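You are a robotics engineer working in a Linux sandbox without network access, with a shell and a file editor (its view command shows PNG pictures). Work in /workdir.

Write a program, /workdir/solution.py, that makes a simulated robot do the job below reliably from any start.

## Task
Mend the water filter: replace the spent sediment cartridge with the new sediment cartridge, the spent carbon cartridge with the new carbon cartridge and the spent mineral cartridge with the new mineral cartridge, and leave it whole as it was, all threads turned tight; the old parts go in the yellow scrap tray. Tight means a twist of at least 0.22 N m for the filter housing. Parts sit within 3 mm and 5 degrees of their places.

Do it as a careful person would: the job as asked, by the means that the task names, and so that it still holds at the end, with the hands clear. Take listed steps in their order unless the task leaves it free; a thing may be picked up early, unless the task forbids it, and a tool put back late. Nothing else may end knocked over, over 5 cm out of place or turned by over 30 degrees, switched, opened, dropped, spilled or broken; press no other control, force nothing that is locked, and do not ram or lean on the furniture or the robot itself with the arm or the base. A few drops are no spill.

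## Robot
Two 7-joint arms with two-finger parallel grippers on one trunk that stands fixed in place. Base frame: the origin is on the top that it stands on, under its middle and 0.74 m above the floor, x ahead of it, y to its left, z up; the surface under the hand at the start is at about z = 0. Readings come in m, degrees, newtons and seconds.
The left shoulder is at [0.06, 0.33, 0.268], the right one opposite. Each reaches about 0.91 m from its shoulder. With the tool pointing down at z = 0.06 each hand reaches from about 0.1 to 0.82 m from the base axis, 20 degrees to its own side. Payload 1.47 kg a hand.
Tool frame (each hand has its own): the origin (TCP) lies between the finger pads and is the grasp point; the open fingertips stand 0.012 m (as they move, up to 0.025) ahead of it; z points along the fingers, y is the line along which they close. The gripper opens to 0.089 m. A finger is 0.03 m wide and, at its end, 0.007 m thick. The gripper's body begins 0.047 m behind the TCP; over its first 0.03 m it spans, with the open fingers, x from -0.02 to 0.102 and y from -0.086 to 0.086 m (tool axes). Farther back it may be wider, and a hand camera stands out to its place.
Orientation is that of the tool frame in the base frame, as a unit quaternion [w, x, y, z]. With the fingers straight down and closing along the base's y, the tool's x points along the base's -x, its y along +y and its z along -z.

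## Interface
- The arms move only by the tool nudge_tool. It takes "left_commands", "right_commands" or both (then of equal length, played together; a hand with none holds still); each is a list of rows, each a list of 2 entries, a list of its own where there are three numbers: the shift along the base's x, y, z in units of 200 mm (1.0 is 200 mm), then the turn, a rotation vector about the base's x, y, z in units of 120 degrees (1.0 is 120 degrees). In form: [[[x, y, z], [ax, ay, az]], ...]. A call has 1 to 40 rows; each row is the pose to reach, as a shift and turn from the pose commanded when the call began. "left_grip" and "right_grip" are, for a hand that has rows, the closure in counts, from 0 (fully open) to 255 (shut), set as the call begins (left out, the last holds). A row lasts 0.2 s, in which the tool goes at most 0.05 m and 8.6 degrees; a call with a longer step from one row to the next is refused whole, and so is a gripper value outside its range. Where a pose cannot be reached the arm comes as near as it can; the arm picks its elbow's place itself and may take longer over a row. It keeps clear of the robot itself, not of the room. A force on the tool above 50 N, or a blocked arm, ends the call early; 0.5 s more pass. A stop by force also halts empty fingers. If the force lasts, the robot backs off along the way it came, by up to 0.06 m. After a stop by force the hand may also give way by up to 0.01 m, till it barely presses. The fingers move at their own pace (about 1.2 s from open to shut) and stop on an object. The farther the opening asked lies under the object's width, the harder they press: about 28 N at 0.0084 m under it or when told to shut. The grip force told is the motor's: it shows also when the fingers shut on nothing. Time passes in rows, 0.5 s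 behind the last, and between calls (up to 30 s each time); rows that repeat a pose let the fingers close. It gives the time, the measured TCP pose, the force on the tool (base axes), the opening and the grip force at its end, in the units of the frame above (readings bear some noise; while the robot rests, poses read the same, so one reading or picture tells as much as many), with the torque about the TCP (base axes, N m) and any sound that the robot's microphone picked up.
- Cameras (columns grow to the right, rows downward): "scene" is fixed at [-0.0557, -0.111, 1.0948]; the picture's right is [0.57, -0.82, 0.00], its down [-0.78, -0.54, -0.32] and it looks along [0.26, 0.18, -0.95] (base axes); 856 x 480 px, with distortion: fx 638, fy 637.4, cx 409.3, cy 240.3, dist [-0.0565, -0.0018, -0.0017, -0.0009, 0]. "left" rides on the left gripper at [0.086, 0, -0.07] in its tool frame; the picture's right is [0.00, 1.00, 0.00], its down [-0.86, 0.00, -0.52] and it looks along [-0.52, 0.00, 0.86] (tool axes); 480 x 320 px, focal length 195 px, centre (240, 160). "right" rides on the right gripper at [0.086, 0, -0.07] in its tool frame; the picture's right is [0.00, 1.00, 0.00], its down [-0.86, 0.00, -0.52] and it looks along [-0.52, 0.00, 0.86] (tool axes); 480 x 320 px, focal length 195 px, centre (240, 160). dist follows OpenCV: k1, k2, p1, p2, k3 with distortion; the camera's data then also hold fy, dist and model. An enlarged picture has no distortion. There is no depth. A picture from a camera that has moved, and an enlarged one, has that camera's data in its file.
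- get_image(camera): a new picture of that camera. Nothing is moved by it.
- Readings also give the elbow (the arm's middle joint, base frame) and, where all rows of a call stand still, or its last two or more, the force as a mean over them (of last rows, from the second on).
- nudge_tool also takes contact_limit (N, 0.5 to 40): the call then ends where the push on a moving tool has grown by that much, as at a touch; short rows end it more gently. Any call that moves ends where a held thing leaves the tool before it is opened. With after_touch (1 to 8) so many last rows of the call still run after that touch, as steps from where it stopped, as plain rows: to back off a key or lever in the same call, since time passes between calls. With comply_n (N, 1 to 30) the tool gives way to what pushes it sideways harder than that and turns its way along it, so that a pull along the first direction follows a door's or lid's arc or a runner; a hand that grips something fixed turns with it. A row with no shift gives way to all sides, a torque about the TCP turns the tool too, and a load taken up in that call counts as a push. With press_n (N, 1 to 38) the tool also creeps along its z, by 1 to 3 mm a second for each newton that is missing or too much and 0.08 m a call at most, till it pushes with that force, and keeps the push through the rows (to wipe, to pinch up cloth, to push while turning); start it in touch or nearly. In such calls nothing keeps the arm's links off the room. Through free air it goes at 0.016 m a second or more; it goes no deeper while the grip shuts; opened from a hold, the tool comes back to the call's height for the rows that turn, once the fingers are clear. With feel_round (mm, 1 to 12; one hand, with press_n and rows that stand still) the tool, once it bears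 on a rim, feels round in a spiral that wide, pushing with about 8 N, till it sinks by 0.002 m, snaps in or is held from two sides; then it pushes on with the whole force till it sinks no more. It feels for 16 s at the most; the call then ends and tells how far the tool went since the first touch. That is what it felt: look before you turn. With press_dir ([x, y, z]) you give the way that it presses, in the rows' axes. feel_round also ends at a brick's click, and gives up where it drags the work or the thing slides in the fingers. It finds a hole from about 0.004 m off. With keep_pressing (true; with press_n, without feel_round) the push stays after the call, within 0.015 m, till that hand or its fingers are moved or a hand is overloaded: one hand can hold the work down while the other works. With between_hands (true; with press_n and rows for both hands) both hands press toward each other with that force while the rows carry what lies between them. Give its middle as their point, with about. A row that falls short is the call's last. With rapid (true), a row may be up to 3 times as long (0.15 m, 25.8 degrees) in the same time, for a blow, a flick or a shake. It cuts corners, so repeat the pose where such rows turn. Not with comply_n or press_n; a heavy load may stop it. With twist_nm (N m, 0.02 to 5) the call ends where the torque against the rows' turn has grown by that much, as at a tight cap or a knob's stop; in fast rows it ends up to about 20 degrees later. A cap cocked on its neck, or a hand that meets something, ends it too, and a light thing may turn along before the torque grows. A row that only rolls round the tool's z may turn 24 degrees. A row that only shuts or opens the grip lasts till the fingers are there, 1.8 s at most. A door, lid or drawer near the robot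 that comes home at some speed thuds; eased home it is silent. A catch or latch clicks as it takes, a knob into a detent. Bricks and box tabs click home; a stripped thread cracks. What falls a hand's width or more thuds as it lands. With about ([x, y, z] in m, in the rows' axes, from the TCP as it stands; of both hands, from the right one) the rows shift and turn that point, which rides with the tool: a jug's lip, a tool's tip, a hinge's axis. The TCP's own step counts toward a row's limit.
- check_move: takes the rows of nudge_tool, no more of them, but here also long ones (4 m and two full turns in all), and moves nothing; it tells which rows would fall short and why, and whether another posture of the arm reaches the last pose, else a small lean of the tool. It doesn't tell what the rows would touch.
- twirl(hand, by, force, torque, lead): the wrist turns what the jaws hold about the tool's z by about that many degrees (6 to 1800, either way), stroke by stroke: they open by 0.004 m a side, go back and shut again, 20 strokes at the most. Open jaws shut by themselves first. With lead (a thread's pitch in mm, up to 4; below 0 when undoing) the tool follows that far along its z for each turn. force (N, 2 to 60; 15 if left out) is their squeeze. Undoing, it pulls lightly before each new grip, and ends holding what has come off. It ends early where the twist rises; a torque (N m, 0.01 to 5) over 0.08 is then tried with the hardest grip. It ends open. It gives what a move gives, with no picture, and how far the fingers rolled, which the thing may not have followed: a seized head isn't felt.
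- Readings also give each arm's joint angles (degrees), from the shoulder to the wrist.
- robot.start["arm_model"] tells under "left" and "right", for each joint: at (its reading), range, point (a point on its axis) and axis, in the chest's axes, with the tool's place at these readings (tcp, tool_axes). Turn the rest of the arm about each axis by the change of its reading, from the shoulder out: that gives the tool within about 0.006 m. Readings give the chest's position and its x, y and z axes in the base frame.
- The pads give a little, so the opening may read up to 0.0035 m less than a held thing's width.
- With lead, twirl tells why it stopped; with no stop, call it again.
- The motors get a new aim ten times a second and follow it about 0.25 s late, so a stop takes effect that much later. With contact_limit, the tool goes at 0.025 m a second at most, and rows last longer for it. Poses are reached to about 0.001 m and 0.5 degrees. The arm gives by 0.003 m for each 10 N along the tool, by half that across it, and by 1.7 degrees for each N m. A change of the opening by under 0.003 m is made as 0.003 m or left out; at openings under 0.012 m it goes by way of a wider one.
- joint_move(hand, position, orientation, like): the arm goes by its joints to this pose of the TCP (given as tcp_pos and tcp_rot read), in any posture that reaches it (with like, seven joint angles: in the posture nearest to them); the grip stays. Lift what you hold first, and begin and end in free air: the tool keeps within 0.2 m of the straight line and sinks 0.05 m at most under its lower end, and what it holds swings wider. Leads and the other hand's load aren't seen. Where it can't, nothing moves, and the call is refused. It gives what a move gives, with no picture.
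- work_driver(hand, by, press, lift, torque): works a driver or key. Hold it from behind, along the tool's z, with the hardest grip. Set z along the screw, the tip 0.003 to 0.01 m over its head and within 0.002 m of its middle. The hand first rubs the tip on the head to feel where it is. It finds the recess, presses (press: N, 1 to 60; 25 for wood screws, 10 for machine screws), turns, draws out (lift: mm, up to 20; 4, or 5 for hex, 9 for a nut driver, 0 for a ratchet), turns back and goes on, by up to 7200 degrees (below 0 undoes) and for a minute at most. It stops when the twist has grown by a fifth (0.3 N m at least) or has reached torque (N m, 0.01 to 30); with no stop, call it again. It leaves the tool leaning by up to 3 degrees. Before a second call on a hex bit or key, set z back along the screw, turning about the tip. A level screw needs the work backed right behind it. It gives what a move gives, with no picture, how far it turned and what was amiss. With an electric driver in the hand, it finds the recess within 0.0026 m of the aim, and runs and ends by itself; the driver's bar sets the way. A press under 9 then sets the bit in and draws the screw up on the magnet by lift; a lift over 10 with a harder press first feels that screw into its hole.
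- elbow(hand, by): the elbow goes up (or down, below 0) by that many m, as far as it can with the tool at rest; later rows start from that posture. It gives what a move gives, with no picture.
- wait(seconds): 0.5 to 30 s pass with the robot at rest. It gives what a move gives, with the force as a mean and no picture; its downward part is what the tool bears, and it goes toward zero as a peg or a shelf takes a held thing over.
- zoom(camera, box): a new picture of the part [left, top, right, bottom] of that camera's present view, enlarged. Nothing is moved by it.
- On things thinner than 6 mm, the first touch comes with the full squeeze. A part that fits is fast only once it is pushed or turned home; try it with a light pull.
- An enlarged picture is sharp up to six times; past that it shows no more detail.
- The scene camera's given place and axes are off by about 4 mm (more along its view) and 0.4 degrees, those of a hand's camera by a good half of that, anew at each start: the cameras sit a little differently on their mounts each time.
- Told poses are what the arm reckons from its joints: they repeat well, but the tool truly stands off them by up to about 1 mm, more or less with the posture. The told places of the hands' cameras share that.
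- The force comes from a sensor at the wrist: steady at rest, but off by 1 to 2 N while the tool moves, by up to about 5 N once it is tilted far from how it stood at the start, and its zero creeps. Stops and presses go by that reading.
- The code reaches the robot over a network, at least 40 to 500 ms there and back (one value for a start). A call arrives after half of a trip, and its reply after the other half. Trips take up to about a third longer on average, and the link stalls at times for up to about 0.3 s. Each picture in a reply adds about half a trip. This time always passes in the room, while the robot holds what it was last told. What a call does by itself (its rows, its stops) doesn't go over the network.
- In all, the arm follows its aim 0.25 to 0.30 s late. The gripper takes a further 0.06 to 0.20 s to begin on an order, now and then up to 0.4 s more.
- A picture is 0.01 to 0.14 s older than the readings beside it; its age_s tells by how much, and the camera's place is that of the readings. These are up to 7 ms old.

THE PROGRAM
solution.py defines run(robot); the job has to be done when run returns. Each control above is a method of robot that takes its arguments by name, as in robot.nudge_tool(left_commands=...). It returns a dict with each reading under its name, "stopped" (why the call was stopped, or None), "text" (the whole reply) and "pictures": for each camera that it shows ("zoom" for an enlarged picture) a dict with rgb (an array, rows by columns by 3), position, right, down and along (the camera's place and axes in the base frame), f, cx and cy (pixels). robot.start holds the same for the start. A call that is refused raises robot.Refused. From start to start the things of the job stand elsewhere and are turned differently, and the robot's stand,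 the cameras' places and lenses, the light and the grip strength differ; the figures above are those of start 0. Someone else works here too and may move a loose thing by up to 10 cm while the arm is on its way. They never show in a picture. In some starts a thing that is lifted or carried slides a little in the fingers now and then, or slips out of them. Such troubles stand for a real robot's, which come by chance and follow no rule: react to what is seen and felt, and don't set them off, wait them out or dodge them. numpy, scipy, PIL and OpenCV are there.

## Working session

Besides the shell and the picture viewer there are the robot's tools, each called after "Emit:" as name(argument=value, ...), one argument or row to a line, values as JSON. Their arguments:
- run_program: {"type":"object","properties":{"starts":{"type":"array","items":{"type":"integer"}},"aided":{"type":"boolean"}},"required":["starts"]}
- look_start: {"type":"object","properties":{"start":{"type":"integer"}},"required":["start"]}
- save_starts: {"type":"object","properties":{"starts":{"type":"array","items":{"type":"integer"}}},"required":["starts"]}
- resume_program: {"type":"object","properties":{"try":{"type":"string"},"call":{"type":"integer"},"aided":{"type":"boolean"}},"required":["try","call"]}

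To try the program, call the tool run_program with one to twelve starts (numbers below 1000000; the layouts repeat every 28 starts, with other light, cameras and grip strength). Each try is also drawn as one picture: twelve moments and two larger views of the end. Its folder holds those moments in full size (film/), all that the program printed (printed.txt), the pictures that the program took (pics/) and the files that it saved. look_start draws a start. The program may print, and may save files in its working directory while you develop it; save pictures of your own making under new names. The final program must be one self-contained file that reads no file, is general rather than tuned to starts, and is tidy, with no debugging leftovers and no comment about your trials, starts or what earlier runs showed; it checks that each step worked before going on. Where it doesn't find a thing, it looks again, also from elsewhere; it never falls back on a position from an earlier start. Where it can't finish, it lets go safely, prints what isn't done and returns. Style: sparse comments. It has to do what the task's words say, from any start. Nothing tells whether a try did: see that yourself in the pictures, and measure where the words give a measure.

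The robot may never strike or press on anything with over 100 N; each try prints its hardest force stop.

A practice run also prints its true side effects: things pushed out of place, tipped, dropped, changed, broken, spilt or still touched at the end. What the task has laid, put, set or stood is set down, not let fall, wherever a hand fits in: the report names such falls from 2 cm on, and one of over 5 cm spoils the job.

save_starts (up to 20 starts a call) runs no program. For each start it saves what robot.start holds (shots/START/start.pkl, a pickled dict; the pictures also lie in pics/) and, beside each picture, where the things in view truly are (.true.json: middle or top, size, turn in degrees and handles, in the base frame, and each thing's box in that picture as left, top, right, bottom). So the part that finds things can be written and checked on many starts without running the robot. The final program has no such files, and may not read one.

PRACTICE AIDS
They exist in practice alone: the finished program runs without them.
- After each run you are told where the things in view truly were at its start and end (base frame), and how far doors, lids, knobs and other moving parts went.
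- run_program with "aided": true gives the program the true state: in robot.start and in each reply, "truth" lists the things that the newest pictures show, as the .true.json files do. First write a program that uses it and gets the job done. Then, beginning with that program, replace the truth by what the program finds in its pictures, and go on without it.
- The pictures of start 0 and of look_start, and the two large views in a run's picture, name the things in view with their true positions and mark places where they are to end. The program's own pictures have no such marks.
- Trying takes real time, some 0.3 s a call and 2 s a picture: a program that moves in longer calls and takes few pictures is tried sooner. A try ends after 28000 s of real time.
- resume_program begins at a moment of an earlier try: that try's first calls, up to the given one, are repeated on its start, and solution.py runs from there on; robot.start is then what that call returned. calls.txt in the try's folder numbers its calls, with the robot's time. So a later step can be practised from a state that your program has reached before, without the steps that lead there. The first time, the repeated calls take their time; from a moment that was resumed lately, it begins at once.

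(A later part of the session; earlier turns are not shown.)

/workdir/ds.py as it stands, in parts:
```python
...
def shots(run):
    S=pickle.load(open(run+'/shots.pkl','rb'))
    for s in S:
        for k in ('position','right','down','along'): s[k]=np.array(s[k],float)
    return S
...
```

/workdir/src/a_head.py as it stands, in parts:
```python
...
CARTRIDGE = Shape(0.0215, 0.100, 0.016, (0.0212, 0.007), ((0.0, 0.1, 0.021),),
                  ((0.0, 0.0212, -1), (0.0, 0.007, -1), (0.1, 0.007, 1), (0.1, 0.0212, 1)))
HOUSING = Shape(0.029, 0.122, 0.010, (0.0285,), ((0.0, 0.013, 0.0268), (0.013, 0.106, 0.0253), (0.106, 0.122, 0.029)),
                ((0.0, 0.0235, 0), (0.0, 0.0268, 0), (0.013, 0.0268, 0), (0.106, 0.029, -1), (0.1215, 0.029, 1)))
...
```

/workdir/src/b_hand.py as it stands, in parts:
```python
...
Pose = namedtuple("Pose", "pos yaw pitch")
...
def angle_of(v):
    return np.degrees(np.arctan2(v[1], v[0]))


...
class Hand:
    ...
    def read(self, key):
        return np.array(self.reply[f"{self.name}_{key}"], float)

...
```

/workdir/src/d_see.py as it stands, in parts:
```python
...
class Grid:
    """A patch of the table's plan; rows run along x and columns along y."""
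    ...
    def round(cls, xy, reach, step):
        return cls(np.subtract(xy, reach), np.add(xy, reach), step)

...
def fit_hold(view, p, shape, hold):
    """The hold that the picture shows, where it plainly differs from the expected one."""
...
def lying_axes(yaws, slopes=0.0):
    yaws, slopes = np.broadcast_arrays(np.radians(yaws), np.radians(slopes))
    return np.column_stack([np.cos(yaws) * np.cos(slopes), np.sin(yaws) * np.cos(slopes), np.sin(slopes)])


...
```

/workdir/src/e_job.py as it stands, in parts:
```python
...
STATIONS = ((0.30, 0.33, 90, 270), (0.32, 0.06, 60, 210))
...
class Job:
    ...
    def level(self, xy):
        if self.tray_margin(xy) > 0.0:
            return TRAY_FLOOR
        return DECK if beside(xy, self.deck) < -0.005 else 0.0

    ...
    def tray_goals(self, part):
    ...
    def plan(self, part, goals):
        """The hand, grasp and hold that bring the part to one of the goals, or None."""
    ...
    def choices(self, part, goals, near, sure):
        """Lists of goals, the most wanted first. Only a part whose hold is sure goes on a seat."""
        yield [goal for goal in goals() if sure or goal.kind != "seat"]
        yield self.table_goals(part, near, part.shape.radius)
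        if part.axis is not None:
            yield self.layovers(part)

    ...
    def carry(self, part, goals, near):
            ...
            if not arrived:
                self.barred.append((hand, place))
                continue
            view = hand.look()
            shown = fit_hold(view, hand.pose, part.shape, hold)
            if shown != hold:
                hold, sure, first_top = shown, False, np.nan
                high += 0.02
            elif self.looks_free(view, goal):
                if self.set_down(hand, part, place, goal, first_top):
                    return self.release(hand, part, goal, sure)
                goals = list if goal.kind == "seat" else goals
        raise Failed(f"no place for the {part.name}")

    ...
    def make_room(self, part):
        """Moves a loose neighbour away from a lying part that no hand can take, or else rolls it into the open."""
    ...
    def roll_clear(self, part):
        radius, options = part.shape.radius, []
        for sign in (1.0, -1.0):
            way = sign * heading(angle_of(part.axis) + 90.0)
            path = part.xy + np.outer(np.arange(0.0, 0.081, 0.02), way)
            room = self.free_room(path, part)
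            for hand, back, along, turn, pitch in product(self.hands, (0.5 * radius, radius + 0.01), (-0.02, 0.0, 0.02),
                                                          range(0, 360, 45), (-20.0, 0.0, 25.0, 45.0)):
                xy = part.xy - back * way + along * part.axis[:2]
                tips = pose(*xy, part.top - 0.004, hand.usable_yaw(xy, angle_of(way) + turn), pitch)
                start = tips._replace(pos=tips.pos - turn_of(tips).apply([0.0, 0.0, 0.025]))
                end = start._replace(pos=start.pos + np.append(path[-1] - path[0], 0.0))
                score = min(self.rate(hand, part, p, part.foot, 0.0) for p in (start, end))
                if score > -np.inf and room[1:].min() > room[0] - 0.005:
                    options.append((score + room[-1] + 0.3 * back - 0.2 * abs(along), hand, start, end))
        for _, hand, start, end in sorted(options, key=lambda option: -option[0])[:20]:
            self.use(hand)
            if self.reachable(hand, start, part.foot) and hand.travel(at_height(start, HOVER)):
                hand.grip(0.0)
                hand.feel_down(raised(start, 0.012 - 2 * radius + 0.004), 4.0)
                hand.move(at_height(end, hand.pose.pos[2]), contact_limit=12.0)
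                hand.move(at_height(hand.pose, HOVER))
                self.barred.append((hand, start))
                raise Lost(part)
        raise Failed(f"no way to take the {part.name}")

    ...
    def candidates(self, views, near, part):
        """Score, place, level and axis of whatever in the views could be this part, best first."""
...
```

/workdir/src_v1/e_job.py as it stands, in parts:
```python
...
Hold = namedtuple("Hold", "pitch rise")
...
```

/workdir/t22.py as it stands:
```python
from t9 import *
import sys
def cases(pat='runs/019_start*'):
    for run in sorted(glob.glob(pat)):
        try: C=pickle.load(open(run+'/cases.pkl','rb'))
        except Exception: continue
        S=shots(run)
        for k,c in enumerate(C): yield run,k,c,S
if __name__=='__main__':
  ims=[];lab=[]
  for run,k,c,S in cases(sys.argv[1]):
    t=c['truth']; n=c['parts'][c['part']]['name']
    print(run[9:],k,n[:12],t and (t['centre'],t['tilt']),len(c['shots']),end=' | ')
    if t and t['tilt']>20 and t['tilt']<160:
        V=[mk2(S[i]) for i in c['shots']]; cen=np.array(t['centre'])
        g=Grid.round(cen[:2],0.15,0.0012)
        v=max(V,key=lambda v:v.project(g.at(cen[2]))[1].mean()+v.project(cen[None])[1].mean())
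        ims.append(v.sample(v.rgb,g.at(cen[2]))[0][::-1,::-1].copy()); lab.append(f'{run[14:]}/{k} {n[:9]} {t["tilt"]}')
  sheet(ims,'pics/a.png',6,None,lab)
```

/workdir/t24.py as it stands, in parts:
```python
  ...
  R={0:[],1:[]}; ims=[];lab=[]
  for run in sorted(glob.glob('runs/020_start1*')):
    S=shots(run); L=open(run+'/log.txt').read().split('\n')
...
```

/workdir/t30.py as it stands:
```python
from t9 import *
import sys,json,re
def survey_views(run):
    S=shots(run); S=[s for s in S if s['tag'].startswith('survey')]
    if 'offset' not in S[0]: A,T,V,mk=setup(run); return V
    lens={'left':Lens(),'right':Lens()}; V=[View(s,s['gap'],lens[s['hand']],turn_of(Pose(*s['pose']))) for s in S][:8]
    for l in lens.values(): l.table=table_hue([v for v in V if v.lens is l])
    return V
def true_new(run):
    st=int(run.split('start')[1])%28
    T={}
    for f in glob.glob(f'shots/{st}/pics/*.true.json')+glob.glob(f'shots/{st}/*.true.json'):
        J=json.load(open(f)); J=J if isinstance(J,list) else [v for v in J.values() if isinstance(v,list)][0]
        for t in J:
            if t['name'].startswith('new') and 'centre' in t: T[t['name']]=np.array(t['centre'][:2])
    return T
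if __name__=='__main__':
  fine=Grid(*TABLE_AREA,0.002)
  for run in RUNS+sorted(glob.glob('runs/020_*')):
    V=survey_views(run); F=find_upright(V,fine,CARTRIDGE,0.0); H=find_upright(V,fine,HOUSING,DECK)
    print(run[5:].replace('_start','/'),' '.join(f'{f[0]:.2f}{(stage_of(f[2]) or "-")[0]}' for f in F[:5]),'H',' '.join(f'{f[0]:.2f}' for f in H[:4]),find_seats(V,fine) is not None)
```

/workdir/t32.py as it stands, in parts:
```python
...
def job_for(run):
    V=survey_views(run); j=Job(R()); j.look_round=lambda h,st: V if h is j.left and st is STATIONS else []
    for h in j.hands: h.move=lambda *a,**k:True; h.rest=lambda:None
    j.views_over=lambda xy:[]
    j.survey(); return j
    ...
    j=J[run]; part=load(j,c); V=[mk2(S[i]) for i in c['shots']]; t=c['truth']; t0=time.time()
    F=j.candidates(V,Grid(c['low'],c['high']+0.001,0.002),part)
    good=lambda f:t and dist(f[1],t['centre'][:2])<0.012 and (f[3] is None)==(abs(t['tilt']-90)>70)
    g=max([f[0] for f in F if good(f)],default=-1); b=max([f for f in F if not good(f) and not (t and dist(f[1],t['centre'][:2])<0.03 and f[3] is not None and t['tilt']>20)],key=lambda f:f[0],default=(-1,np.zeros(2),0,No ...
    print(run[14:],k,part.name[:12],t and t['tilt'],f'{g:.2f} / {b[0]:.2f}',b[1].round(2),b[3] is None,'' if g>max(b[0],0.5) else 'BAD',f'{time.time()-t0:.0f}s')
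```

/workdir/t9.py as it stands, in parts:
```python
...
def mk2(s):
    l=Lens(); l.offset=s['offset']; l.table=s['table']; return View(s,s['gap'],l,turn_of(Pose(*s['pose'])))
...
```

```bash
cd /workdir && sed -i 's/raised(start, 0.012 - 2 \* radius + 0.004)/raised(start, 0.016 - 2 * radius)/' src/e_job.py && cat > t33.py <<'E'
from t9 import *
n=0
for run in sorted(glob.glob('runs/020_start1*')+glob.glob('runs/017*')+glob.glob('runs/019*')):
    for i,s in enumerate(shots(run)):
        if not s['tag'].endswith('looks_free') or s['gap']<0.03 or abs(s['pose'][2])>0: continue
        sh=HOUSING if s['gap']>0.05 else CARTRIDGE; p=Pose(*s['pose']); hold=Hold(p.pitch,sh.height-sh.depth,0.0)
        h=fit_hold(mk2(s),p,sh,hold); n+=1
        if h!=hold: print(run,i,np.round(np.subtract(h,hold),3))
print(n)
E
python3 t33.py; python3 - <<'E'
s=open('/workdir/t32.py').read()
s=s.replace("j.look_round=lambda h,st: V if h is j.left and st is STATIONS else []","j.look_round=lambda h,st: j.views.extend(V if h is j.left and st is STATIONS else [])")
s=s.replace("j.candidates(V,Grid(c['low'],c['high']+0.001,0.002),part)","j.candidates(V,(c['low']+c['high'])/2,part)")
s=s.replace("""    print(run[14:],k,part.name[:12],t and t['tilt'],f'{g:.2f} / {b[0]:.2f}',b[1].round(2),b[3] is None,'' if g>max(b[0],0.5) else 'BAD',f'{time.time()-t0:.0f}s')""",
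"""    if not t or t['tilt']%180==0: continue
    print(run[14:],k,part.name[:12],t and t['tilt'],f'{g:.2f} / {b[0]:.2f}',b[1].round(2),'' if g>max(b[0],0.4) else 'BAD',f'{time.time()-t0:.0f}s',end=' ')
    G=[f for f in F if good(f)]
    if G:
        _,part.xy,part.foot,part.axis=G[0]; part.missing=False
        if abs(part.axis[2])<0.15: part.foot=j.level(part.xy); part.axis=lying_axes([angle_of(part.axis)])[0]
        t0=time.time(); goals=(lambda:j.tray_goals(part)) if part in j.spent else list; j.barred=[]
        for r,ch in enumerate(j.choices(part,goals,part.xy,False)):
            pl=j.plan(part,ch)
            if pl: print('rank',r,pl[0].name,'pitch',round(pl[1].pitch),np.round(pl[2],3),end=' '); break
        else:
            j.carry=lambda o,*a:print('move',o.name,end=' ')
            for h in j.hands: h.travel=lambda p,h=h:print('roll',h.name,p.pos.round(2),round(p.pitch),end=' ') or 1/0
            try: j.make_room(part)
            except Exception as e: print(repr(e)[:20],end=' ')
        print(f'{time.time()-t0:.0f}s',end='')
    print()""")
open('/workdir/t32.py','w').write(s)
E
python3 t32.py 'runs/019_start*'
```

```text
runs/020_start111 51 [-2.7e+01  3.6e-02 -1.4e-02]
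runs/020_start111 53 [-2.7e+01  3.8e-02 -2.0e-02]
85
0 0 sediment hou 85 0.78 / 0.42 [0.37 0.38]  12s rank 2 left pitch 0 [-9.0e+01  2.7e-02 -1.0e-03] 1s
0 1 spent sedime 90 0.96 / 0.54 [ 0.43 -0.41]  10s rank 0 right pitch 0 [9.e+01 8.e-02 9.e-03] 0s
0 5 spent sedime 90 1.10 / 0.58 [ 0.41 -0.34]  14s rank 0 right pitch 22 [1.12e+02 5.00e-02 9.00e-03] 0s
0 10 sediment hou 90 0.87 / 0.42 [ 0.52 -0.19]  15s rank 1 left pitch -25 [6.5e+01 6.7e-02 1.0e-03] 0s
1 0 sediment hou 90 0.43 / -1.00 [0. 0.]  17s move new carbon cartridge 1s
16 0 sediment hou 90 0.60 / 0.41 [0.29 0.22]  12s rank 2 left pitch 0 [-9.0e+01  6.7e-02 -1.0e-03] 1s
16 2 new sediment 90 1.03 / 0.54 [ 0.5  -0.04]  10s rank 1 left pitch -25 [6.5e+01 8.0e-02 9.0e-03] 1s
19 0 sediment hou 90 0.75 / 0.45 [0.46 0.45]  13s rank 2 left pitch -25 [-1.15e+02  1.02e-01 -1.00e-03] 1s
19 1 spent sedime 90 0.87 / 0.43 [0.37 0.15]  11s roll left [0.5  0.01 0.23] 25 ZeroDivisionError('d 2s
2 0 sediment hou 90 0.72 / -1.00 [0. 0.]  11s rank 1 right pitch -25 [6.5e+01 2.7e-02 1.0e-03] 0s
2 1 spent sedime 90 0.76 / 0.48 [ 0.16 -0.54]  11s move new mineral cartridge 1s
4 0 sediment hou 90 0.69 / 0.44 [0.34 0.44]  11s rank 1 left pitch -25 [6.5e+01 6.7e-02 1.0e-03] 0s
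4 1 spent sedime 90 1.02 / 0.66 [ 0.47 -0.05]  10s roll right [ 0.45 -0.13  0.23] 0 ZeroDivisionError('d 2s
6 0 sediment hou 90 0.58 / 0.52 [0.33 0.32]  14s rank 1 left pitch -25 [6.5e+01 2.7e-02 1.0e-03] 0s
6 1 spent sedime 52 1.09 / -1.00 [0. 0.]  10s rank 0 right pitch 45 [-1.312  0.085 -0.009] 0s
6 2 spent sedime 90 1.09 / 0.48 [ 0.21 -0.39]  13s rank 0 right pitch 0 [-9.e+01  8.e-02 -9.e-03] 0s
6 3 spent sedime 90 1.08 / 0.69 [ 0.26 -0.55]  14s rank 0 right pitch 0 [-7.9431e+01  8.0000e-02 -9.0000e-03] 0s
7 0 sediment hou 90 0.77 / 0.46 [0.4  0.19]  14s rank 1 right pitch -25 [6.5e+01 2.7e-02 1.0e-03] 0s
7 2 new sediment 90 1.27 / 0.58 [ 0.27 -0.18]  11s Failed('no way to ta 2s
```

```bash
cd /workdir && ls && cat build.sh && wc -l src/* && cat src/a_head.py src/b_hand.py
```

```text
__pycache__
build.sh
data
ds.py
exp_lib.py
layouts.txt
mont.py
pics
runs
shots
solution.py
src
src_v1
start0
t1.py
t2.py
t20.py
t21.py
t22.py
t23.py
t24.py
t25.py
t26.py
t27.py
t28.py
t3.py
t30.py
t31.py
t32.py
t33.py
t4.py
t5.py
t6.py
t7.py
t8.py
t9.py
vis_util.py
#!/bin/bash
# usage: build.sh [extra files appended]
cd /workdir; cat src/a_head.py src/b_hand.py src/c_room.py src/d_see.py src/e_job.py "$@" > solution.py; python3 -c "import ast;ast.parse(open('solution.py').read())"; wc -l solution.py
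   22 src/a_head.py
  224 src/b_hand.py
   31 src/c_room.py
  323 src/d_see.py
   27 src/dev_jm.py
  238 src/dev_job.py
   17 src/dev_profile.py
   23 src/dev_survey.py
  686 src/e_job.py
   55 src/z_dev.py
   47 src/z_drop.py
 1693 total
"""Replace the three cartridges of the water filter and scrap the spent ones."""
from collections import namedtuple
from functools import cached_property
from itertools import permutations, product

import cv2
import numpy as np
from scipy import ndimage, optimize
from scipy.spatial.transform import Rotation

# A part is gripped depth below its top, which shows rings of these radii. Its sides are (from, to, radius);
# its hoops are (level, radius, way of the face they bound, or 0 where they show through the glass).
Shape = namedtuple("Shape", "radius height depth rings sides hoops")
CARTRIDGE = Shape(0.0215, 0.100, 0.016, (0.0212, 0.007), ((0.0, 0.1, 0.021),),
                  ((0.0, 0.0212, -1), (0.0, 0.007, -1), (0.1, 0.007, 1), (0.1, 0.0212, 1)))
HOUSING = Shape(0.029, 0.122, 0.010, (0.0285,), ((0.0, 0.013, 0.0268), (0.013, 0.106, 0.0253), (0.106, 0.122, 0.029)),
                ((0.0, 0.0235, 0), (0.0, 0.0268, 0), (0.013, 0.0268, 0), (0.106, 0.029, -1), (0.1215, 0.029, 1)))
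STAGES = ("sediment", "carbon", "mineral")
DECK = 0.030
SEAT_SPACING = 0.100
TRAY_HALF, TRAY_RIM, TRAY_FLOOR = (0.110, 0.070), 0.035, 0.004


# ---------------------------------------------------------------- hands

# yaw turns the downward tool about z and is not wrapped; pitch raises the camera's side.
Pose = namedtuple("Pose", "pos yaw pitch")
# With the held part upright: the tool's pitch, its height over the part's foot and its offset from the part's axis.
Hold = namedtuple("Hold", "pitch rise offset")
FULL_GAP = 0.0889
HOVER = 0.23
UPPER_ARM, FOREARM, WRIST_ASIDE, WRIST_BEHIND = 0.2977, 0.351, 0.076, 0.247


def pose(x, y, z, yaw, pitch=0.0):
    return Pose(np.array([x, y, z], float), float(yaw), float(pitch))


def at_height(p, z):
    return pose(p.pos[0], p.pos[1], z, p.yaw, p.pitch)


def raised(p, by):
    return at_height(p, p.pos[2] + by)


def turn_of(p):
    return Rotation.from_euler("ZY", [p.yaw, 180.0 + p.pitch], degrees=True)


def wrap(angle):
    return (angle + 180.0) % 360.0 - 180.0


def heading(angle):
    return np.array([np.cos(np.radians(angle)), np.sin(np.radians(angle))])


def angle_of(v):
    return np.degrees(np.arctan2(v[1], v[0]))


def dist(a, b):
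    return float(np.linalg.norm(np.subtract(a, b)))


class Hand:
    """One arm. Its twist (yaw less the bearing from its column) stays clear of the wrist's ends."""

    def __init__(self, robot, name):
        self.robot, self.name = robot, name
        self.side = 1.0 if name == "left" else -1.0
        self.model = robot.start["arm_model"][name]
        self.chest = np.array(robot.start["chest position"])
        self.column = np.array(self.model["point"][0][:2])
        self.side_room = 0.3 if name == "left" else 0.005
        self.lens = Lens()
        self.reply = robot.start
        self.pose = self.measured()
        self.resting = False

    def read(self, key):
        return np.array(self.reply[f"{self.name}_{key}"], float)

    @property
    def gap(self):
        return float(self.read("finger_gap"))

    @property
    def slipped(self):
        return "left the tool" in (self.reply.get("stopped") or "")

    def bearing(self, xy):
        return angle_of(np.asarray(xy)[:2] - self.column)

    def radius(self, xy):
        return dist(np.asarray(xy)[:2], self.column)

    def aim(self, xy, z, twist, pitch=0.0):
        return pose(xy[0], xy[1], z, self.bearing(xy) + self.side * twist, pitch)

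    def usable_yaw(self, xy, yaw):
        middle = self.aim(xy, 0.0, 180.0).yaw
        return middle + wrap(yaw - middle)

    def measured(self):
        pos, (w, x, y, z) = self.read("tcp_pos"), self.read("tcp_rot")
        axes = Rotation.from_quat([x, y, z, w]).as_matrix()
        yaw = angle_of(axes[:2, 1]) - 90.0
        near = self.aim(pos, 0.0, 180.0 + self.read("joint angles")[6]).yaw
        pitch = np.degrees(np.arctan2(axes[2, 0], -axes[2, 2]))
        return Pose(pos, near + wrap(yaw - near), pitch)

    def look(self, box=None):
        reply = self.robot.zoom(camera=self.name, box=box) if box else self.robot.get_image(camera=self.name)
        return View(reply["pictures"]["zoom" if box else self.name], self.gap, self.lens, turn_of(self.pose))

    def rows(self, poses):
        back = turn_of(self.pose).inv()
        return [[((p.pos - self.pose.pos) / 0.2).tolist(),
                 ((turn_of(p) * back).as_rotvec(degrees=True) / 120.0).tolist()] for p in poses]

    def play(self, poses, gap=None, **options):
        """Sends poses as rows; False if the hand was stopped or fell short."""
        self.resting = False
        if gap is not None:
            options[f"{self.name}_grip"] = int(round(255 * (1 - min(gap, FULL_GAP) / FULL_GAP)))
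        for i in range(0, len(poses), 40):
            part = poses[i:i + 40]
            self.reply = self.robot.nudge_tool(**{f"{self.name}_commands": self.rows(part)}, **options)
            now = self.measured()
            if self.reply["stopped"] or dist(now.pos, part[-1].pos) > 0.006:
                self.pose = now
                return False
            self.pose = part[-1]
        return True

    def move(self, *stops, step=0.035, turn=8.0, **options):
        """Goes through the stops in straight lines, easing in and out."""
        points = np.array([[*p.pos, p.yaw, p.pitch] for p in (self.pose, *stops)])
        legs = np.diff(points, axis=0)
        cost = np.maximum(np.linalg.norm(legs[:, :3], axis=1) / step, np.hypot(legs[:, 3], legs[:, 4]) / turn)
        marks = np.concatenate([[0.0], np.cumsum(cost + 1e-9)])
        count = int(np.ceil(marks[-1])) + 2
        pace = np.minimum(1.0, np.minimum(np.arange(1, count + 1), np.arange(count, 0, -1)) / 2.5)
        pace = pace if pace.sum() >= marks[-1] else np.insert(pace, count // 2, 1.0)
        times = np.cumsum(pace) / pace.sum() * marks[-1]
        path = np.column_stack([np.interp(times, marks, c) for c in points.T])
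        return self.play([pose(*row) for row in path], **options)

    def feel_down(self, goal, limit):
        """Sinks until it touches; returns how far above the goal it ends."""
        if not self.move(goal, contact_limit=limit) and self.pose.pos[2] > goal.pos[2] + 0.008 and not self.slipped:
            self.move(goal, contact_limit=limit)
        return self.pose.pos[2] - goal.pos[2]

    def grip(self, gap):
        self.play([self.pose], gap=gap)
        return self.gap

    def roll(self, yaw, gap, step=22.0, **options):
        """Sets the fingers, then turns about the tool's own axis."""
        count = int(np.ceil(abs(yaw - self.pose.yaw) / step))
        yaws = np.linspace(self.pose.yaw, yaw, count + 1)
        return self.play([Pose(self.pose.pos, y, 0.0) for y in yaws], gap=gap, **options)

    def links(self, angles):
        """Tool position, tool rotation and elbow position at these joint angles."""
        points = np.array([self.model["tcp"], self.model["point"][3]])
        axes = np.array(self.model["tool_axes"]).T
        turns = np.radians(angles - self.model["at"])[:, None] * self.model["axis"]
        for j, turn in reversed(list(enumerate(Rotation.from_rotvec(turns).as_matrix()))):
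            moved = slice(0, 2 if j < 3 else 1)
            points[moved] = (points[moved] - self.model["point"][j]) @ turn.T + self.model["point"][j]
            axes = turn @ axes
        return points[0] + self.chest, axes, points[1] + self.chest

    def strain(self, p):
        """How awkward a pose is: infinite out of reach, or where the elbow could meet a wall at the side."""
        wrist = p.pos - turn_of(p).apply([0.0, 0.0, WRIST_BEHIND])
        radius, rise = self.radius(wrist), wrist[2] - self.chest[2]
        span = np.hypot(radius - WRIST_ASIDE, rise)
        folded = max(0.0, 0.175 - span)
        if radius < 0.152 or span > 0.643 or (folded and self.side_room < 0.3):
            return np.inf
        bend = np.arccos(np.clip((UPPER_ARM ** 2 + span ** 2 - FOREARM ** 2) / (2 * UPPER_ARM * span), -1.0, 1.0))
        elbow = UPPER_ARM * np.cos(np.arctan2(rise, radius - WRIST_ASIDE) + bend)
        spare = self.side_room - self.side * elbow * heading(self.bearing(wrist))[1]
        if spare < 0.0:
            return np.inf
        return 0.02 * max(0.0, radius - 0.45) + 0.2 * max(0.0, 0.18 - radius) + 0.1 * (folded + max(0.0, 0.06 - spare))

    def postures(self, goal):
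        """Joint angles for the pose, those first whose way there keeps the elbow off a wall at the side."""
        axes, start = turn_of(goal).as_matrix(), self.read("joint angles")
        bearing = self.bearing(goal.pos - WRIST_BEHIND * axes[:, 2])
        roll = self.side * (goal.yaw - bearing) - 180.0
        low, high = np.array(self.model["range"]).T

        def miss(angles, swivel):
            pos, now, _ = self.links(angles)
            return np.concatenate([300 * (pos - goal.pos), 40 * (now - axes).ravel(), [angles[2] - swivel]])

        found = []
        for swivel in (0.0, 12.0, 24.0, 40.0):
            guess = [-self.side * bearing - swivel, -30.0, swivel, 120.0, 0.0, 85.0, roll]
            fit = optimize.least_squares(miss, guess, args=(swivel,), method="lm", max_nfev=300)
            if fit.cost < 0.05 and np.all((low < fit.x) & (fit.x < high)):
                out = max(self.side * (self.links(q)[2][1] - self.column[1]) for q in np.linspace(start, fit.x, 5)[2:])
                found.append((max(0.0, out - self.side_room), fit.x))
        found.sort(key=lambda f: f[0])
        return [angles for out, angles in found if out < found[0][0] + 0.02]

    def swing(self, goal):
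        self.resting = False
        x, y, z, w = turn_of(goal).as_quat()
        for angles in self.postures(goal):
            try:
                self.reply = self.robot.joint_move(hand=self.name, position=goal.pos.tolist(),
                                                   orientation=[w, x, y, z], like=angles.tolist())
            except self.robot.Refused:
                continue
            if self.reply["stopped"]:
                self.pose = self.measured()
                return False
            self.pose = goal
            return True
        return False

    def travel(self, goal):
        """Rises clear of everything on the table and swings over to the goal."""
        if self.pose.pos[2] < HOVER - 0.005 and not self.move(at_height(self.pose, HOVER)):
            return False
        return self.swing(goal)

    def reaches(self, goal):
        try:
            text = self.robot.check_move(**{f"{self.name}_commands": self.rows([goal])})["text"]
        except self.robot.Refused:
            return False
        return "short" not in text or "another posture of the arm reaches" in text

    def rest(self):
        if not self.resting:
            out = np.degrees(np.arcsin(min(self.side_room / 0.27, 0.75)))
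            self.resting = self.travel(self.aim(self.column + 0.27 * heading(self.side * out), 0.58, 180.0))
```

```bash
cd /workdir && cat src/c_room.py
```

```text
# ---------------------------------------------------------------- clearance

# An upright obstacle: in plan, all that lies within radius of the line from a to b.
Post = namedtuple("Post", "a b radius top")
MAST = [Post((0.0, 0.0), (-0.1, 0.0), 0.052, 0.12), Post((-0.02, 0.0), (-0.08, 0.0), 0.035, 1.0)]


def gripper_points(p, gap):
    s = gap / 2
    corner = [(0.015, s + 0.007, 0.022), (0.015, s + 0.015, 0.012), (0.015, s + 0.017, -0.022),
              (0.008, s + 0.033, -0.039), (0.008, s + 0.049, -0.054), (0.022, 0.05, -0.048),
              (0.022, 0.02, -0.048), (0.035, 0.035, -0.16), (0.05, 0.05, -0.22), (0.06, 0.06, -0.28)]
    camera = [(0.075, -0.078), (0.1, -0.066), (0.113, -0.09), (0.055, -0.1), (-0.057, -0.082)]
    points = [(i * x, j * y, z) for x, y, z in corner for i in (-1, 1) for j in (-1, 1)]
    points += [(x, y, z) for x, z in camera for y in (-0.02, 0.0, 0.02)]
    return p.pos + turn_of(p).apply(points)


def beside(xy, post):
    a, line = np.asarray(post.a), np.subtract(post.b, post.a)
    along = np.clip((xy - a) @ line / (line @ line + 1e-12), 0.0, 1.0)
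    return np.linalg.norm(xy - a - along[..., None] * line, axis=-1) - post.radius


def clearance(points, posts):
    least = points[:, 2].min()
    for post in posts:
        side, above = beside(points[:, :2], post), points[:, 2] - post.top
        least = min(least, np.where(np.minimum(side, above) > 0, np.hypot(side, above), np.maximum(side, above)).min())
    return least
```

```bash
cd /workdir && cat src/d_see.py
```

```text
# ---------------------------------------------------------------- seeing

UP = np.array([0.0, 0.0, 1.0])


class Grid:
    """A patch of the table's plan; rows run along x and columns along y."""

    def __init__(self, low, high, step):
        self.low, self.step = np.array(low, float), step
        self.xy = np.stack(np.meshgrid(*(np.arange(a, b, step) for a, b in zip(low, high)), indexing="ij"), axis=-1)

    @classmethod
    def round(cls, xy, reach, step):
        return cls(np.subtract(xy, reach), np.add(xy, reach), step)

    def at(self, z):
        return np.dstack([self.xy, np.full(self.xy.shape[:2], z)])

    def value(self, image, xy):
        return ndimage.map_coordinates(image, ((np.atleast_2d(xy) - self.low) / self.step).T, order=1, mode="nearest")

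    def peaks(self, score, least):
        top = (score == ndimage.maximum_filter(score, int(0.03 / self.step))) & (score > least)
        return sorted(zip(score[top], self.xy[top]), key=lambda peak: -peak[0])


def hue(tones):
    return -np.diff(tones, axis=-1)


def slopes(tones):
    return cv2.Sobel(tones, -1, 0, 1, scale=0.125) + 1j * cv2.Sobel(tones, -1, 1, 0, scale=0.125)


def edge_field(tones, blur, soft):
    """Edges as complex numbers: the angle is twice the normal's, the size saturates at 1."""
    field = (slopes(cv2.GaussianBlur(tones, (0, 0), blur)) ** 2).mean(axis=2)
    return field / (np.abs(field) + soft ** 2)


class Lens:
    """What is learnt about a hand's camera: its offset along the tool's axes and the table's hue in it."""

    def __init__(self):
        self.offset, self.table = np.zeros(3), None


class View:
    def __init__(self, picture, gap, lens, turn):
        self.rgb, self.gap, self.lens = picture["rgb"], gap, lens
        self.eye = np.array(picture["position"], float) + turn.apply(lens.offset)
        self.axes = np.array([picture["right"], picture["down"], picture["along"]], float)
        self.f, self.centre = picture["f"], np.array([picture["cx"], picture["cy"]])
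        self.tones = np.log(self.rgb.astype(np.float32) + 12.0)

    @cached_property
    def edges(self):
        field = edge_field(self.tones, 1.0, 0.025) if self.f < 250 else edge_field(self.tones, 1.6, 0.012)
        return np.dstack([field.real, field.imag]).astype(np.float32)

    @cached_property
    def cover(self):
        """Per pixel: whether it shows the bare table, and whether it shows the yellow tray."""
        tones = cv2.GaussianBlur(self.tones, (0, 0), 1.2)
        red, yellow = np.moveaxis(hue(tones) - self.lens.table, -1, 0)
        even = (tones[..., 1] > np.log(50.0)) & (np.abs(slopes(tones[..., 1])) < 0.05)
        bare = (np.abs(red) < 0.09) & (np.abs(yellow) < 0.13) & even
        return np.dstack([bare, (yellow > 0.35) & (red < 0.22)]).astype(np.float32)

    def project(self, points):
        """Pixels of the points, and which of them are in the picture and clear of the fingers."""
        local = (points - self.eye) @ self.axes.T
        ray = local[..., :2] / np.maximum(local[..., 2:], 1e-3)
        uv = self.centre + self.f * ray - 0.5
        inside = np.all((uv > 1) & (uv < np.array(self.rgb.shape[1::-1]) - 2), axis=-1)
        free = (ray[..., 1] < 0.13) | ((np.abs(ray[..., 0]) < self.gap / 0.23) & (ray[..., 1] < 0.7))
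        return uv.astype(np.float32), inside & free

    def sample(self, image, points):
        uv, seen = self.project(points)
        return cv2.remap(image, uv, None, cv2.INTER_LINEAR, borderMode=cv2.BORDER_REPLICATE), seen

    def trust(self, points):
        """How much this view counts at the points: most where it looks straight down."""
        sight = points - self.eye
        return (sight[..., 2] ** 2 / np.sum(sight ** 2, axis=-1)) ** 2


def table_hue(views):
    points = Grid((0.05, -0.45), (0.5, 0.35), 0.01).at(0.0)
    return np.median(np.concatenate([hue(t[seen]) for t, seen in (v.sample(v.tones, points) for v in views)]), axis=0)


def cover_votes(views, points):
    total = weight = 0.0
    for view in views:
        cover, seen = view.sample(view.cover, points)
        trust = (seen * view.trust(points))[..., None]
        total, weight = total + trust * cover, weight + trust
    return np.moveaxis(total / (weight + 0.03), -1, 0)


def find_tray(views, grid):
    """The tray's middle and the bearing of its long side."""
    bare, yellow = cover_votes(views, grid.at(TRAY_RIM / 2))
    span = np.arange(-int(0.14 / grid.step), int(0.14 / grid.step) + 1) * grid.step
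    offsets = span[:, None] + 1j * span
    angles, scores = np.arange(0.0, 180.0, 2.0), []
    for angle in angles:
        local = offsets * np.exp(-1j * np.radians(angle))
        inside = np.minimum(TRAY_HALF[0] - np.abs(local.real), TRAY_HALF[1] - np.abs(local.imag))
        kernel = np.clip(inside / grid.step + 0.5, 0.0, 1.0)
        scores.append(cv2.filter2D(yellow - bare, -1, kernel / kernel.sum(), borderType=cv2.BORDER_CONSTANT))
    near = np.maximum(np.array(scores) - np.max(scores) + 0.02, 0.0)
    middle = np.tensordot(near.sum(axis=0), grid.xy, 2) / near.sum()
    return middle, np.angle(near.sum(axis=(1, 2)) @ np.exp(2j * np.radians(angles)), deg=True) / 2


def tray_score(views, middle, angle):
    local = Grid(np.negative(TRAY_HALF), TRAY_HALF, 0.004).xy
    points = middle + local @ [heading(angle), heading(angle + 90.0)]
    bare, yellow = cover_votes(views, np.dstack([points, np.full(points.shape[:2], TRAY_RIM / 2)]))
    return np.mean(yellow - bare)


def ring_response(field, radius):
    span = np.arange(-int(radius + 3), int(radius + 3) + 1)
    place = span[:, None] + 1j * span
    kernel = np.exp(-0.5 * ((np.abs(place) - radius) / 0.6) ** 2)
    kernel = kernel / kernel.sum() * np.exp(2j * np.angle(place))
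    return sum(cv2.filter2D(part(field).astype(np.float32), -1, part(kernel).astype(np.float32))
               for part in (np.real, np.imag))


def outline(eye, centres, axes, shape):
    """Points on the edges of parts as the eye sees them, the edges' ways there, and which of them show."""
    feet, axes = (centres - shape.height / 2 * axes)[:, None], axes[:, None]
    along = np.sum((eye - feet) * axes, axis=-1, keepdims=True)
    out = eye - feet - along * axes
    far = np.linalg.norm(out, axis=-1, keepdims=True) + 1e-9
    out, across = out / far, np.cross(axes, out / far)
    points, ways, shown = [], [], []
    for (low, high, radius), sign in product(shape.sides, (-1.0, 1.0)):
        graze = np.arccos(np.minimum(radius / far, 1.0))
        levels = np.arange(low + 0.004, high, 0.008)[:, None]
        points.append(feet + levels * axes + radius * (np.cos(graze) * out + sign * np.sin(graze) * across))
        ways.append(np.broadcast_to(axes, points[-1].shape))
        shown.append(np.ones(points[-1].shape[:2], bool))
    angle = np.radians(np.arange(0.0, 360.0, 22.5))[:, None]
    for level, radius, facing in shape.hoops:
        points.append(feet + level * axes + radius * (np.cos(angle) * out + np.sin(angle) * across))
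        ways.append(np.cos(angle) * across - np.sin(angle) * out)
        near = (far * np.cos(angle) > radius) & (radius > shape.radius / 2)
        shown.append((near | (facing * (along - level) >= 0.0))[..., 0])
    return [np.concatenate(each, axis=1) for each in (points, ways, shown)]


def edge_match(view, points, ways):
    """How well the picture's edges run along the ways at the points, and which points it shows."""
    field, seen = view.sample(view.edges, points)
    step = view.project(points + 0.002 * ways)[0] - view.project(points)[0]
    twice = 2 * np.arctan2(step[..., 0], -step[..., 1])
    return field[..., 1] * np.sin(twice) - field[..., 0] * np.cos(twice), seen


def outline_score(views, centres, axes, shape):
    total = weight = 0.0
    for view in views:
        points, ways, shown = outline(view.eye, centres, axes, shape)
        match, seen = edge_match(view, points, ways)
        trust = seen * shown * view.trust(centres)[:, None]
        total, weight = total + (trust * match).mean(axis=1), weight + trust.mean(axis=1)
    return total / (weight + 0.12)


def top_face(views, xy, z):
    """The colour of a round top, and how uneven it is."""
    ring = np.array([[[*(xy + r * heading(a)), z] for a in range(0, 360, 20)] for r in (0.012, 0.016)])
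    best = sorted((v for v in views if v.project(ring)[1].all()), key=lambda v: -v.trust(ring).mean())[:4]
    if not best:
        return np.ones(3), 1.0
    tones = np.array([v.sample(v.tones, ring)[0].reshape(-1, 3) for v in best])
    return np.exp(np.median(tones, axis=(0, 1))), np.median(tones.std(axis=1).mean(axis=1))


def find_upright(views, grid, shape, foot):
    """Scores, places and top colours of what stands at this level in this shape, best first."""
    top = foot + shape.height
    points, total, weight = grid.at(top), np.zeros(grid.xy.shape[:2]), 0.0
    for view in views:
        tones, seen = view.sample(view.tones, points)
        field = edge_field(tones, 0.6, 0.02)
        trust = view.trust(points) * ndimage.minimum_filter(seen, int(1.6 * shape.radius / grid.step), mode="nearest")
        total += trust * np.mean([ring_response(field, r / grid.step) for r in shape.rings], axis=0)
        weight += trust
    found = []
    for rings, xy in grid.peaks(total / (weight + 0.15), 0.25)[:30]:
        middle = np.array([[*xy, top - shape.height / 2]])
        colour, uneven = top_face(views, xy, top)
        found.append((rings + outline_score(views, middle, UP[None], shape)[0] - 2 * uneven, xy, colour))
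    return sorted(found, key=lambda f: -f[0])


def fit_top(view, xy, z, shape, reach=0.012):
    """Score and exact place of a round top in an enlarged picture."""
    grid = Grid.round(xy, shape.radius + reach + 0.004, 0.0005)
    tones, seen = view.sample(view.tones, grid.at(z))
    field = edge_field(tones, 1.2, 0.015) * seen
    score = cv2.GaussianBlur(np.mean([ring_response(field, r / grid.step) for r in shape.rings], axis=0), (0, 0), 1.0)
    score[np.linalg.norm(grid.xy - xy, axis=-1) > reach] = 0.0
    near = np.maximum(score - 0.85 * score.max(), 1e-12)
    return score.max(), np.tensordot(near, grid.xy, 2) / near.sum()


def stage_of(colour):
    red, green, blue = colour
    if blue > 1.25 * red:
        return "mineral"
    if blue < 0.62 * red:
        return None
    return "carbon" if green < 88 else "sediment"


def top_height(view, p, shape):
    """Height over the tool of the top of what the fingers hold, by its far rim and its hole."""
    out = np.array([[*heading(a), 0.0] for a in np.arange(0.0, 360.0, 7.5)])
    heights = np.arange(-0.022, 0.03, 0.0005)
    tops = (p.pos + heights[:, None] * UP)[:, None]
    arcs = (out[out[:, :2] @ heading(p.yaw) > 0.3], out)
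    score = np.mean([edge_match(view, tops + r * arc, np.cross(UP, arc))[0].mean(axis=1)
                     for r, arc in zip(shape.rings, arcs)], axis=0)
    near = np.maximum(score - 0.9 * score.max(), 1e-12)
    return near @ heights / near.sum()


def fit_hold(view, p, shape, hold):
    """The hold that the picture shows, where it plainly differs from the expected one."""
    changes = np.array(list(product(np.arange(-39, 40, 3.0), np.arange(-0.01, 0.042, 0.002), np.arange(-0.02, 0.021, 0.002))))
    pitch, rise, offset = np.array(hold)[:, None, None] + changes.T[..., None]
    lean, ahead = np.radians(p.pitch - pitch), np.append(heading(p.yaw), 0.0)
    axes, out = np.sin(lean) * ahead + np.cos(lean) * UP, np.cos(lean) * ahead - np.sin(lean) * UP
    scores = outline_score([view], p.pos - (rise - shape.height / 2) * axes - offset * out, axes, shape)
    slight = np.all(np.abs(changes) < [8.0, 0.013, 0.011], axis=1)
    if scores.max() < max(0.3, scores[slight].max() + 0.06):
        return hold
    return Hold(*(hold + changes[scores.argmax()]))


def collar_blueness(views, xy):
    hues = []
    for view in views:
        facing = angle_of(view.eye[:2] - xy)
        points = np.array([[[*(xy + 0.033 * heading(facing + a)), DECK + 0.01] for a in range(-60, 61, 15)]])
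        tones, seen = view.sample(view.tones, points)
        if 0.06 < dist(view.eye[:2], xy) < 0.45:
            hues += list(tones[seen, 2] - tones[seen, 0])
    return np.mean(hues) if hues else 0.0


def find_seats(views, grid):
    """The three capped housings in their row, the one in the blue collar last."""
    caps = [xy for score, xy, _ in find_upright(views, grid, HOUSING, DECK)[:7] if score > 0.4]
    for first, middle, last in permutations(caps, 3):
        if abs(dist(first, last) - 2 * SEAT_SPACING) < 0.012 and dist((first + last) / 2, middle) < 0.008:
            return [first, middle, last][::1 if collar_blueness(views, last) > collar_blueness(views, first) else -1]
    return None


def lying_axes(yaws, slopes=0.0):
    yaws, slopes = np.broadcast_arrays(np.radians(yaws), np.radians(slopes))
    return np.column_stack([np.cos(yaws) * np.cos(slopes), np.sin(yaws) * np.cos(slopes), np.sin(slopes)])


def fit_lying(views, centre, axis, shape):
    """Score, middle and axis, from foot to top, of the lying part that fits the views best near this one."""
    chance, fits = np.random.default_rng(0), []
    for top in (axis, -axis):
        state = np.array([*centre, angle_of(top), np.degrees(np.arcsin(top[2]))])
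        for k in range(14):
            trials = state + 0.86 ** k * chance.normal(size=(120, 5)) * [0.003, 0.003, 0.004, 3.0, 4.0]
            trials[0] = state
            scores = outline_score(views, trials[:, :3], lying_axes(trials[:, 3], trials[:, 4]), shape)
            state = trials[scores.argmax()]
        fits.append((scores.max(), state[:3], lying_axes([state[3]], state[4])[0]))
    return max(fits, key=lambda fit: fit[0])


def find_lying(views, earlier, places, shape):
    """Scores, middles, axes and colours of what lies or leans at the places and did not in the earlier views."""
    def batches(points):
        return np.array_split(points, len(points) // 4000 + 1)

    places = np.concatenate([batch[cover_votes(views, batch[None])[0, 0] < 0.7] for batch in batches(places + shape.radius * UP)])
    yaws = np.arange(0.0, 180.0, 10.0)
    scores = np.array([np.concatenate([outline_score(views, batch, np.tile(axis, (len(batch), 1)), shape)
                                       for batch in batches(places)]) for axis in lying_axes(yaws)])
    best = np.argsort(-scores.max(axis=0))[:1000]
    centres, axes = places[best], lying_axes(yaws[scores.argmax(axis=0)[best]])
    fresh = scores.max(axis=0)[best] - outline_score(earlier, centres, axes, shape)
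    found, taken = [], []
    for i in np.argsort(-fresh):
        if len(taken) == 8 or any(dist(centres[i], centre) < 0.02 for centre in taken):
            continue
        taken.append(centres[i])
        shifts = np.array(list(product(*[np.arange(-0.02, 0.021, 0.005)] * 2, (0.0, 0.012, 0.024), range(-45, 46, 15))))
        starts, slanted = centres[i] + shifts[:, :3], lying_axes(angle_of(axes[i]), shifts[:, 3])
        leaning = outline_score(views, starts, slanted, shape).argmax()
        score, centre, axis = max(fit_lying(views, centres[i], axes[i], shape),
                                  fit_lying(views, starts[leaning], slanted[leaning], shape), key=lambda fit: fit[0])
        score -= 0.7 * max(0.0, outline_score(earlier, centre[None], axis[None], shape)[0])
        body = (centre + np.linspace(-0.04, 0.04, 17)[:, None] * axis)[None]
        colour = np.exp(np.median([view.sample(view.tones, body)[0] for view in views], axis=(0, 1, 2)))
        found.append((1.8 * score, centre, axis, colour))
    return found


def unlike(colour, known):
    if known is None:
        return 0.0
    ratio = np.log(colour / known)
    return max(0.0, np.linalg.norm(hue(ratio)) - 0.15) + 0.5 * max(0.0, abs(ratio.mean()) - 0.5)
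```

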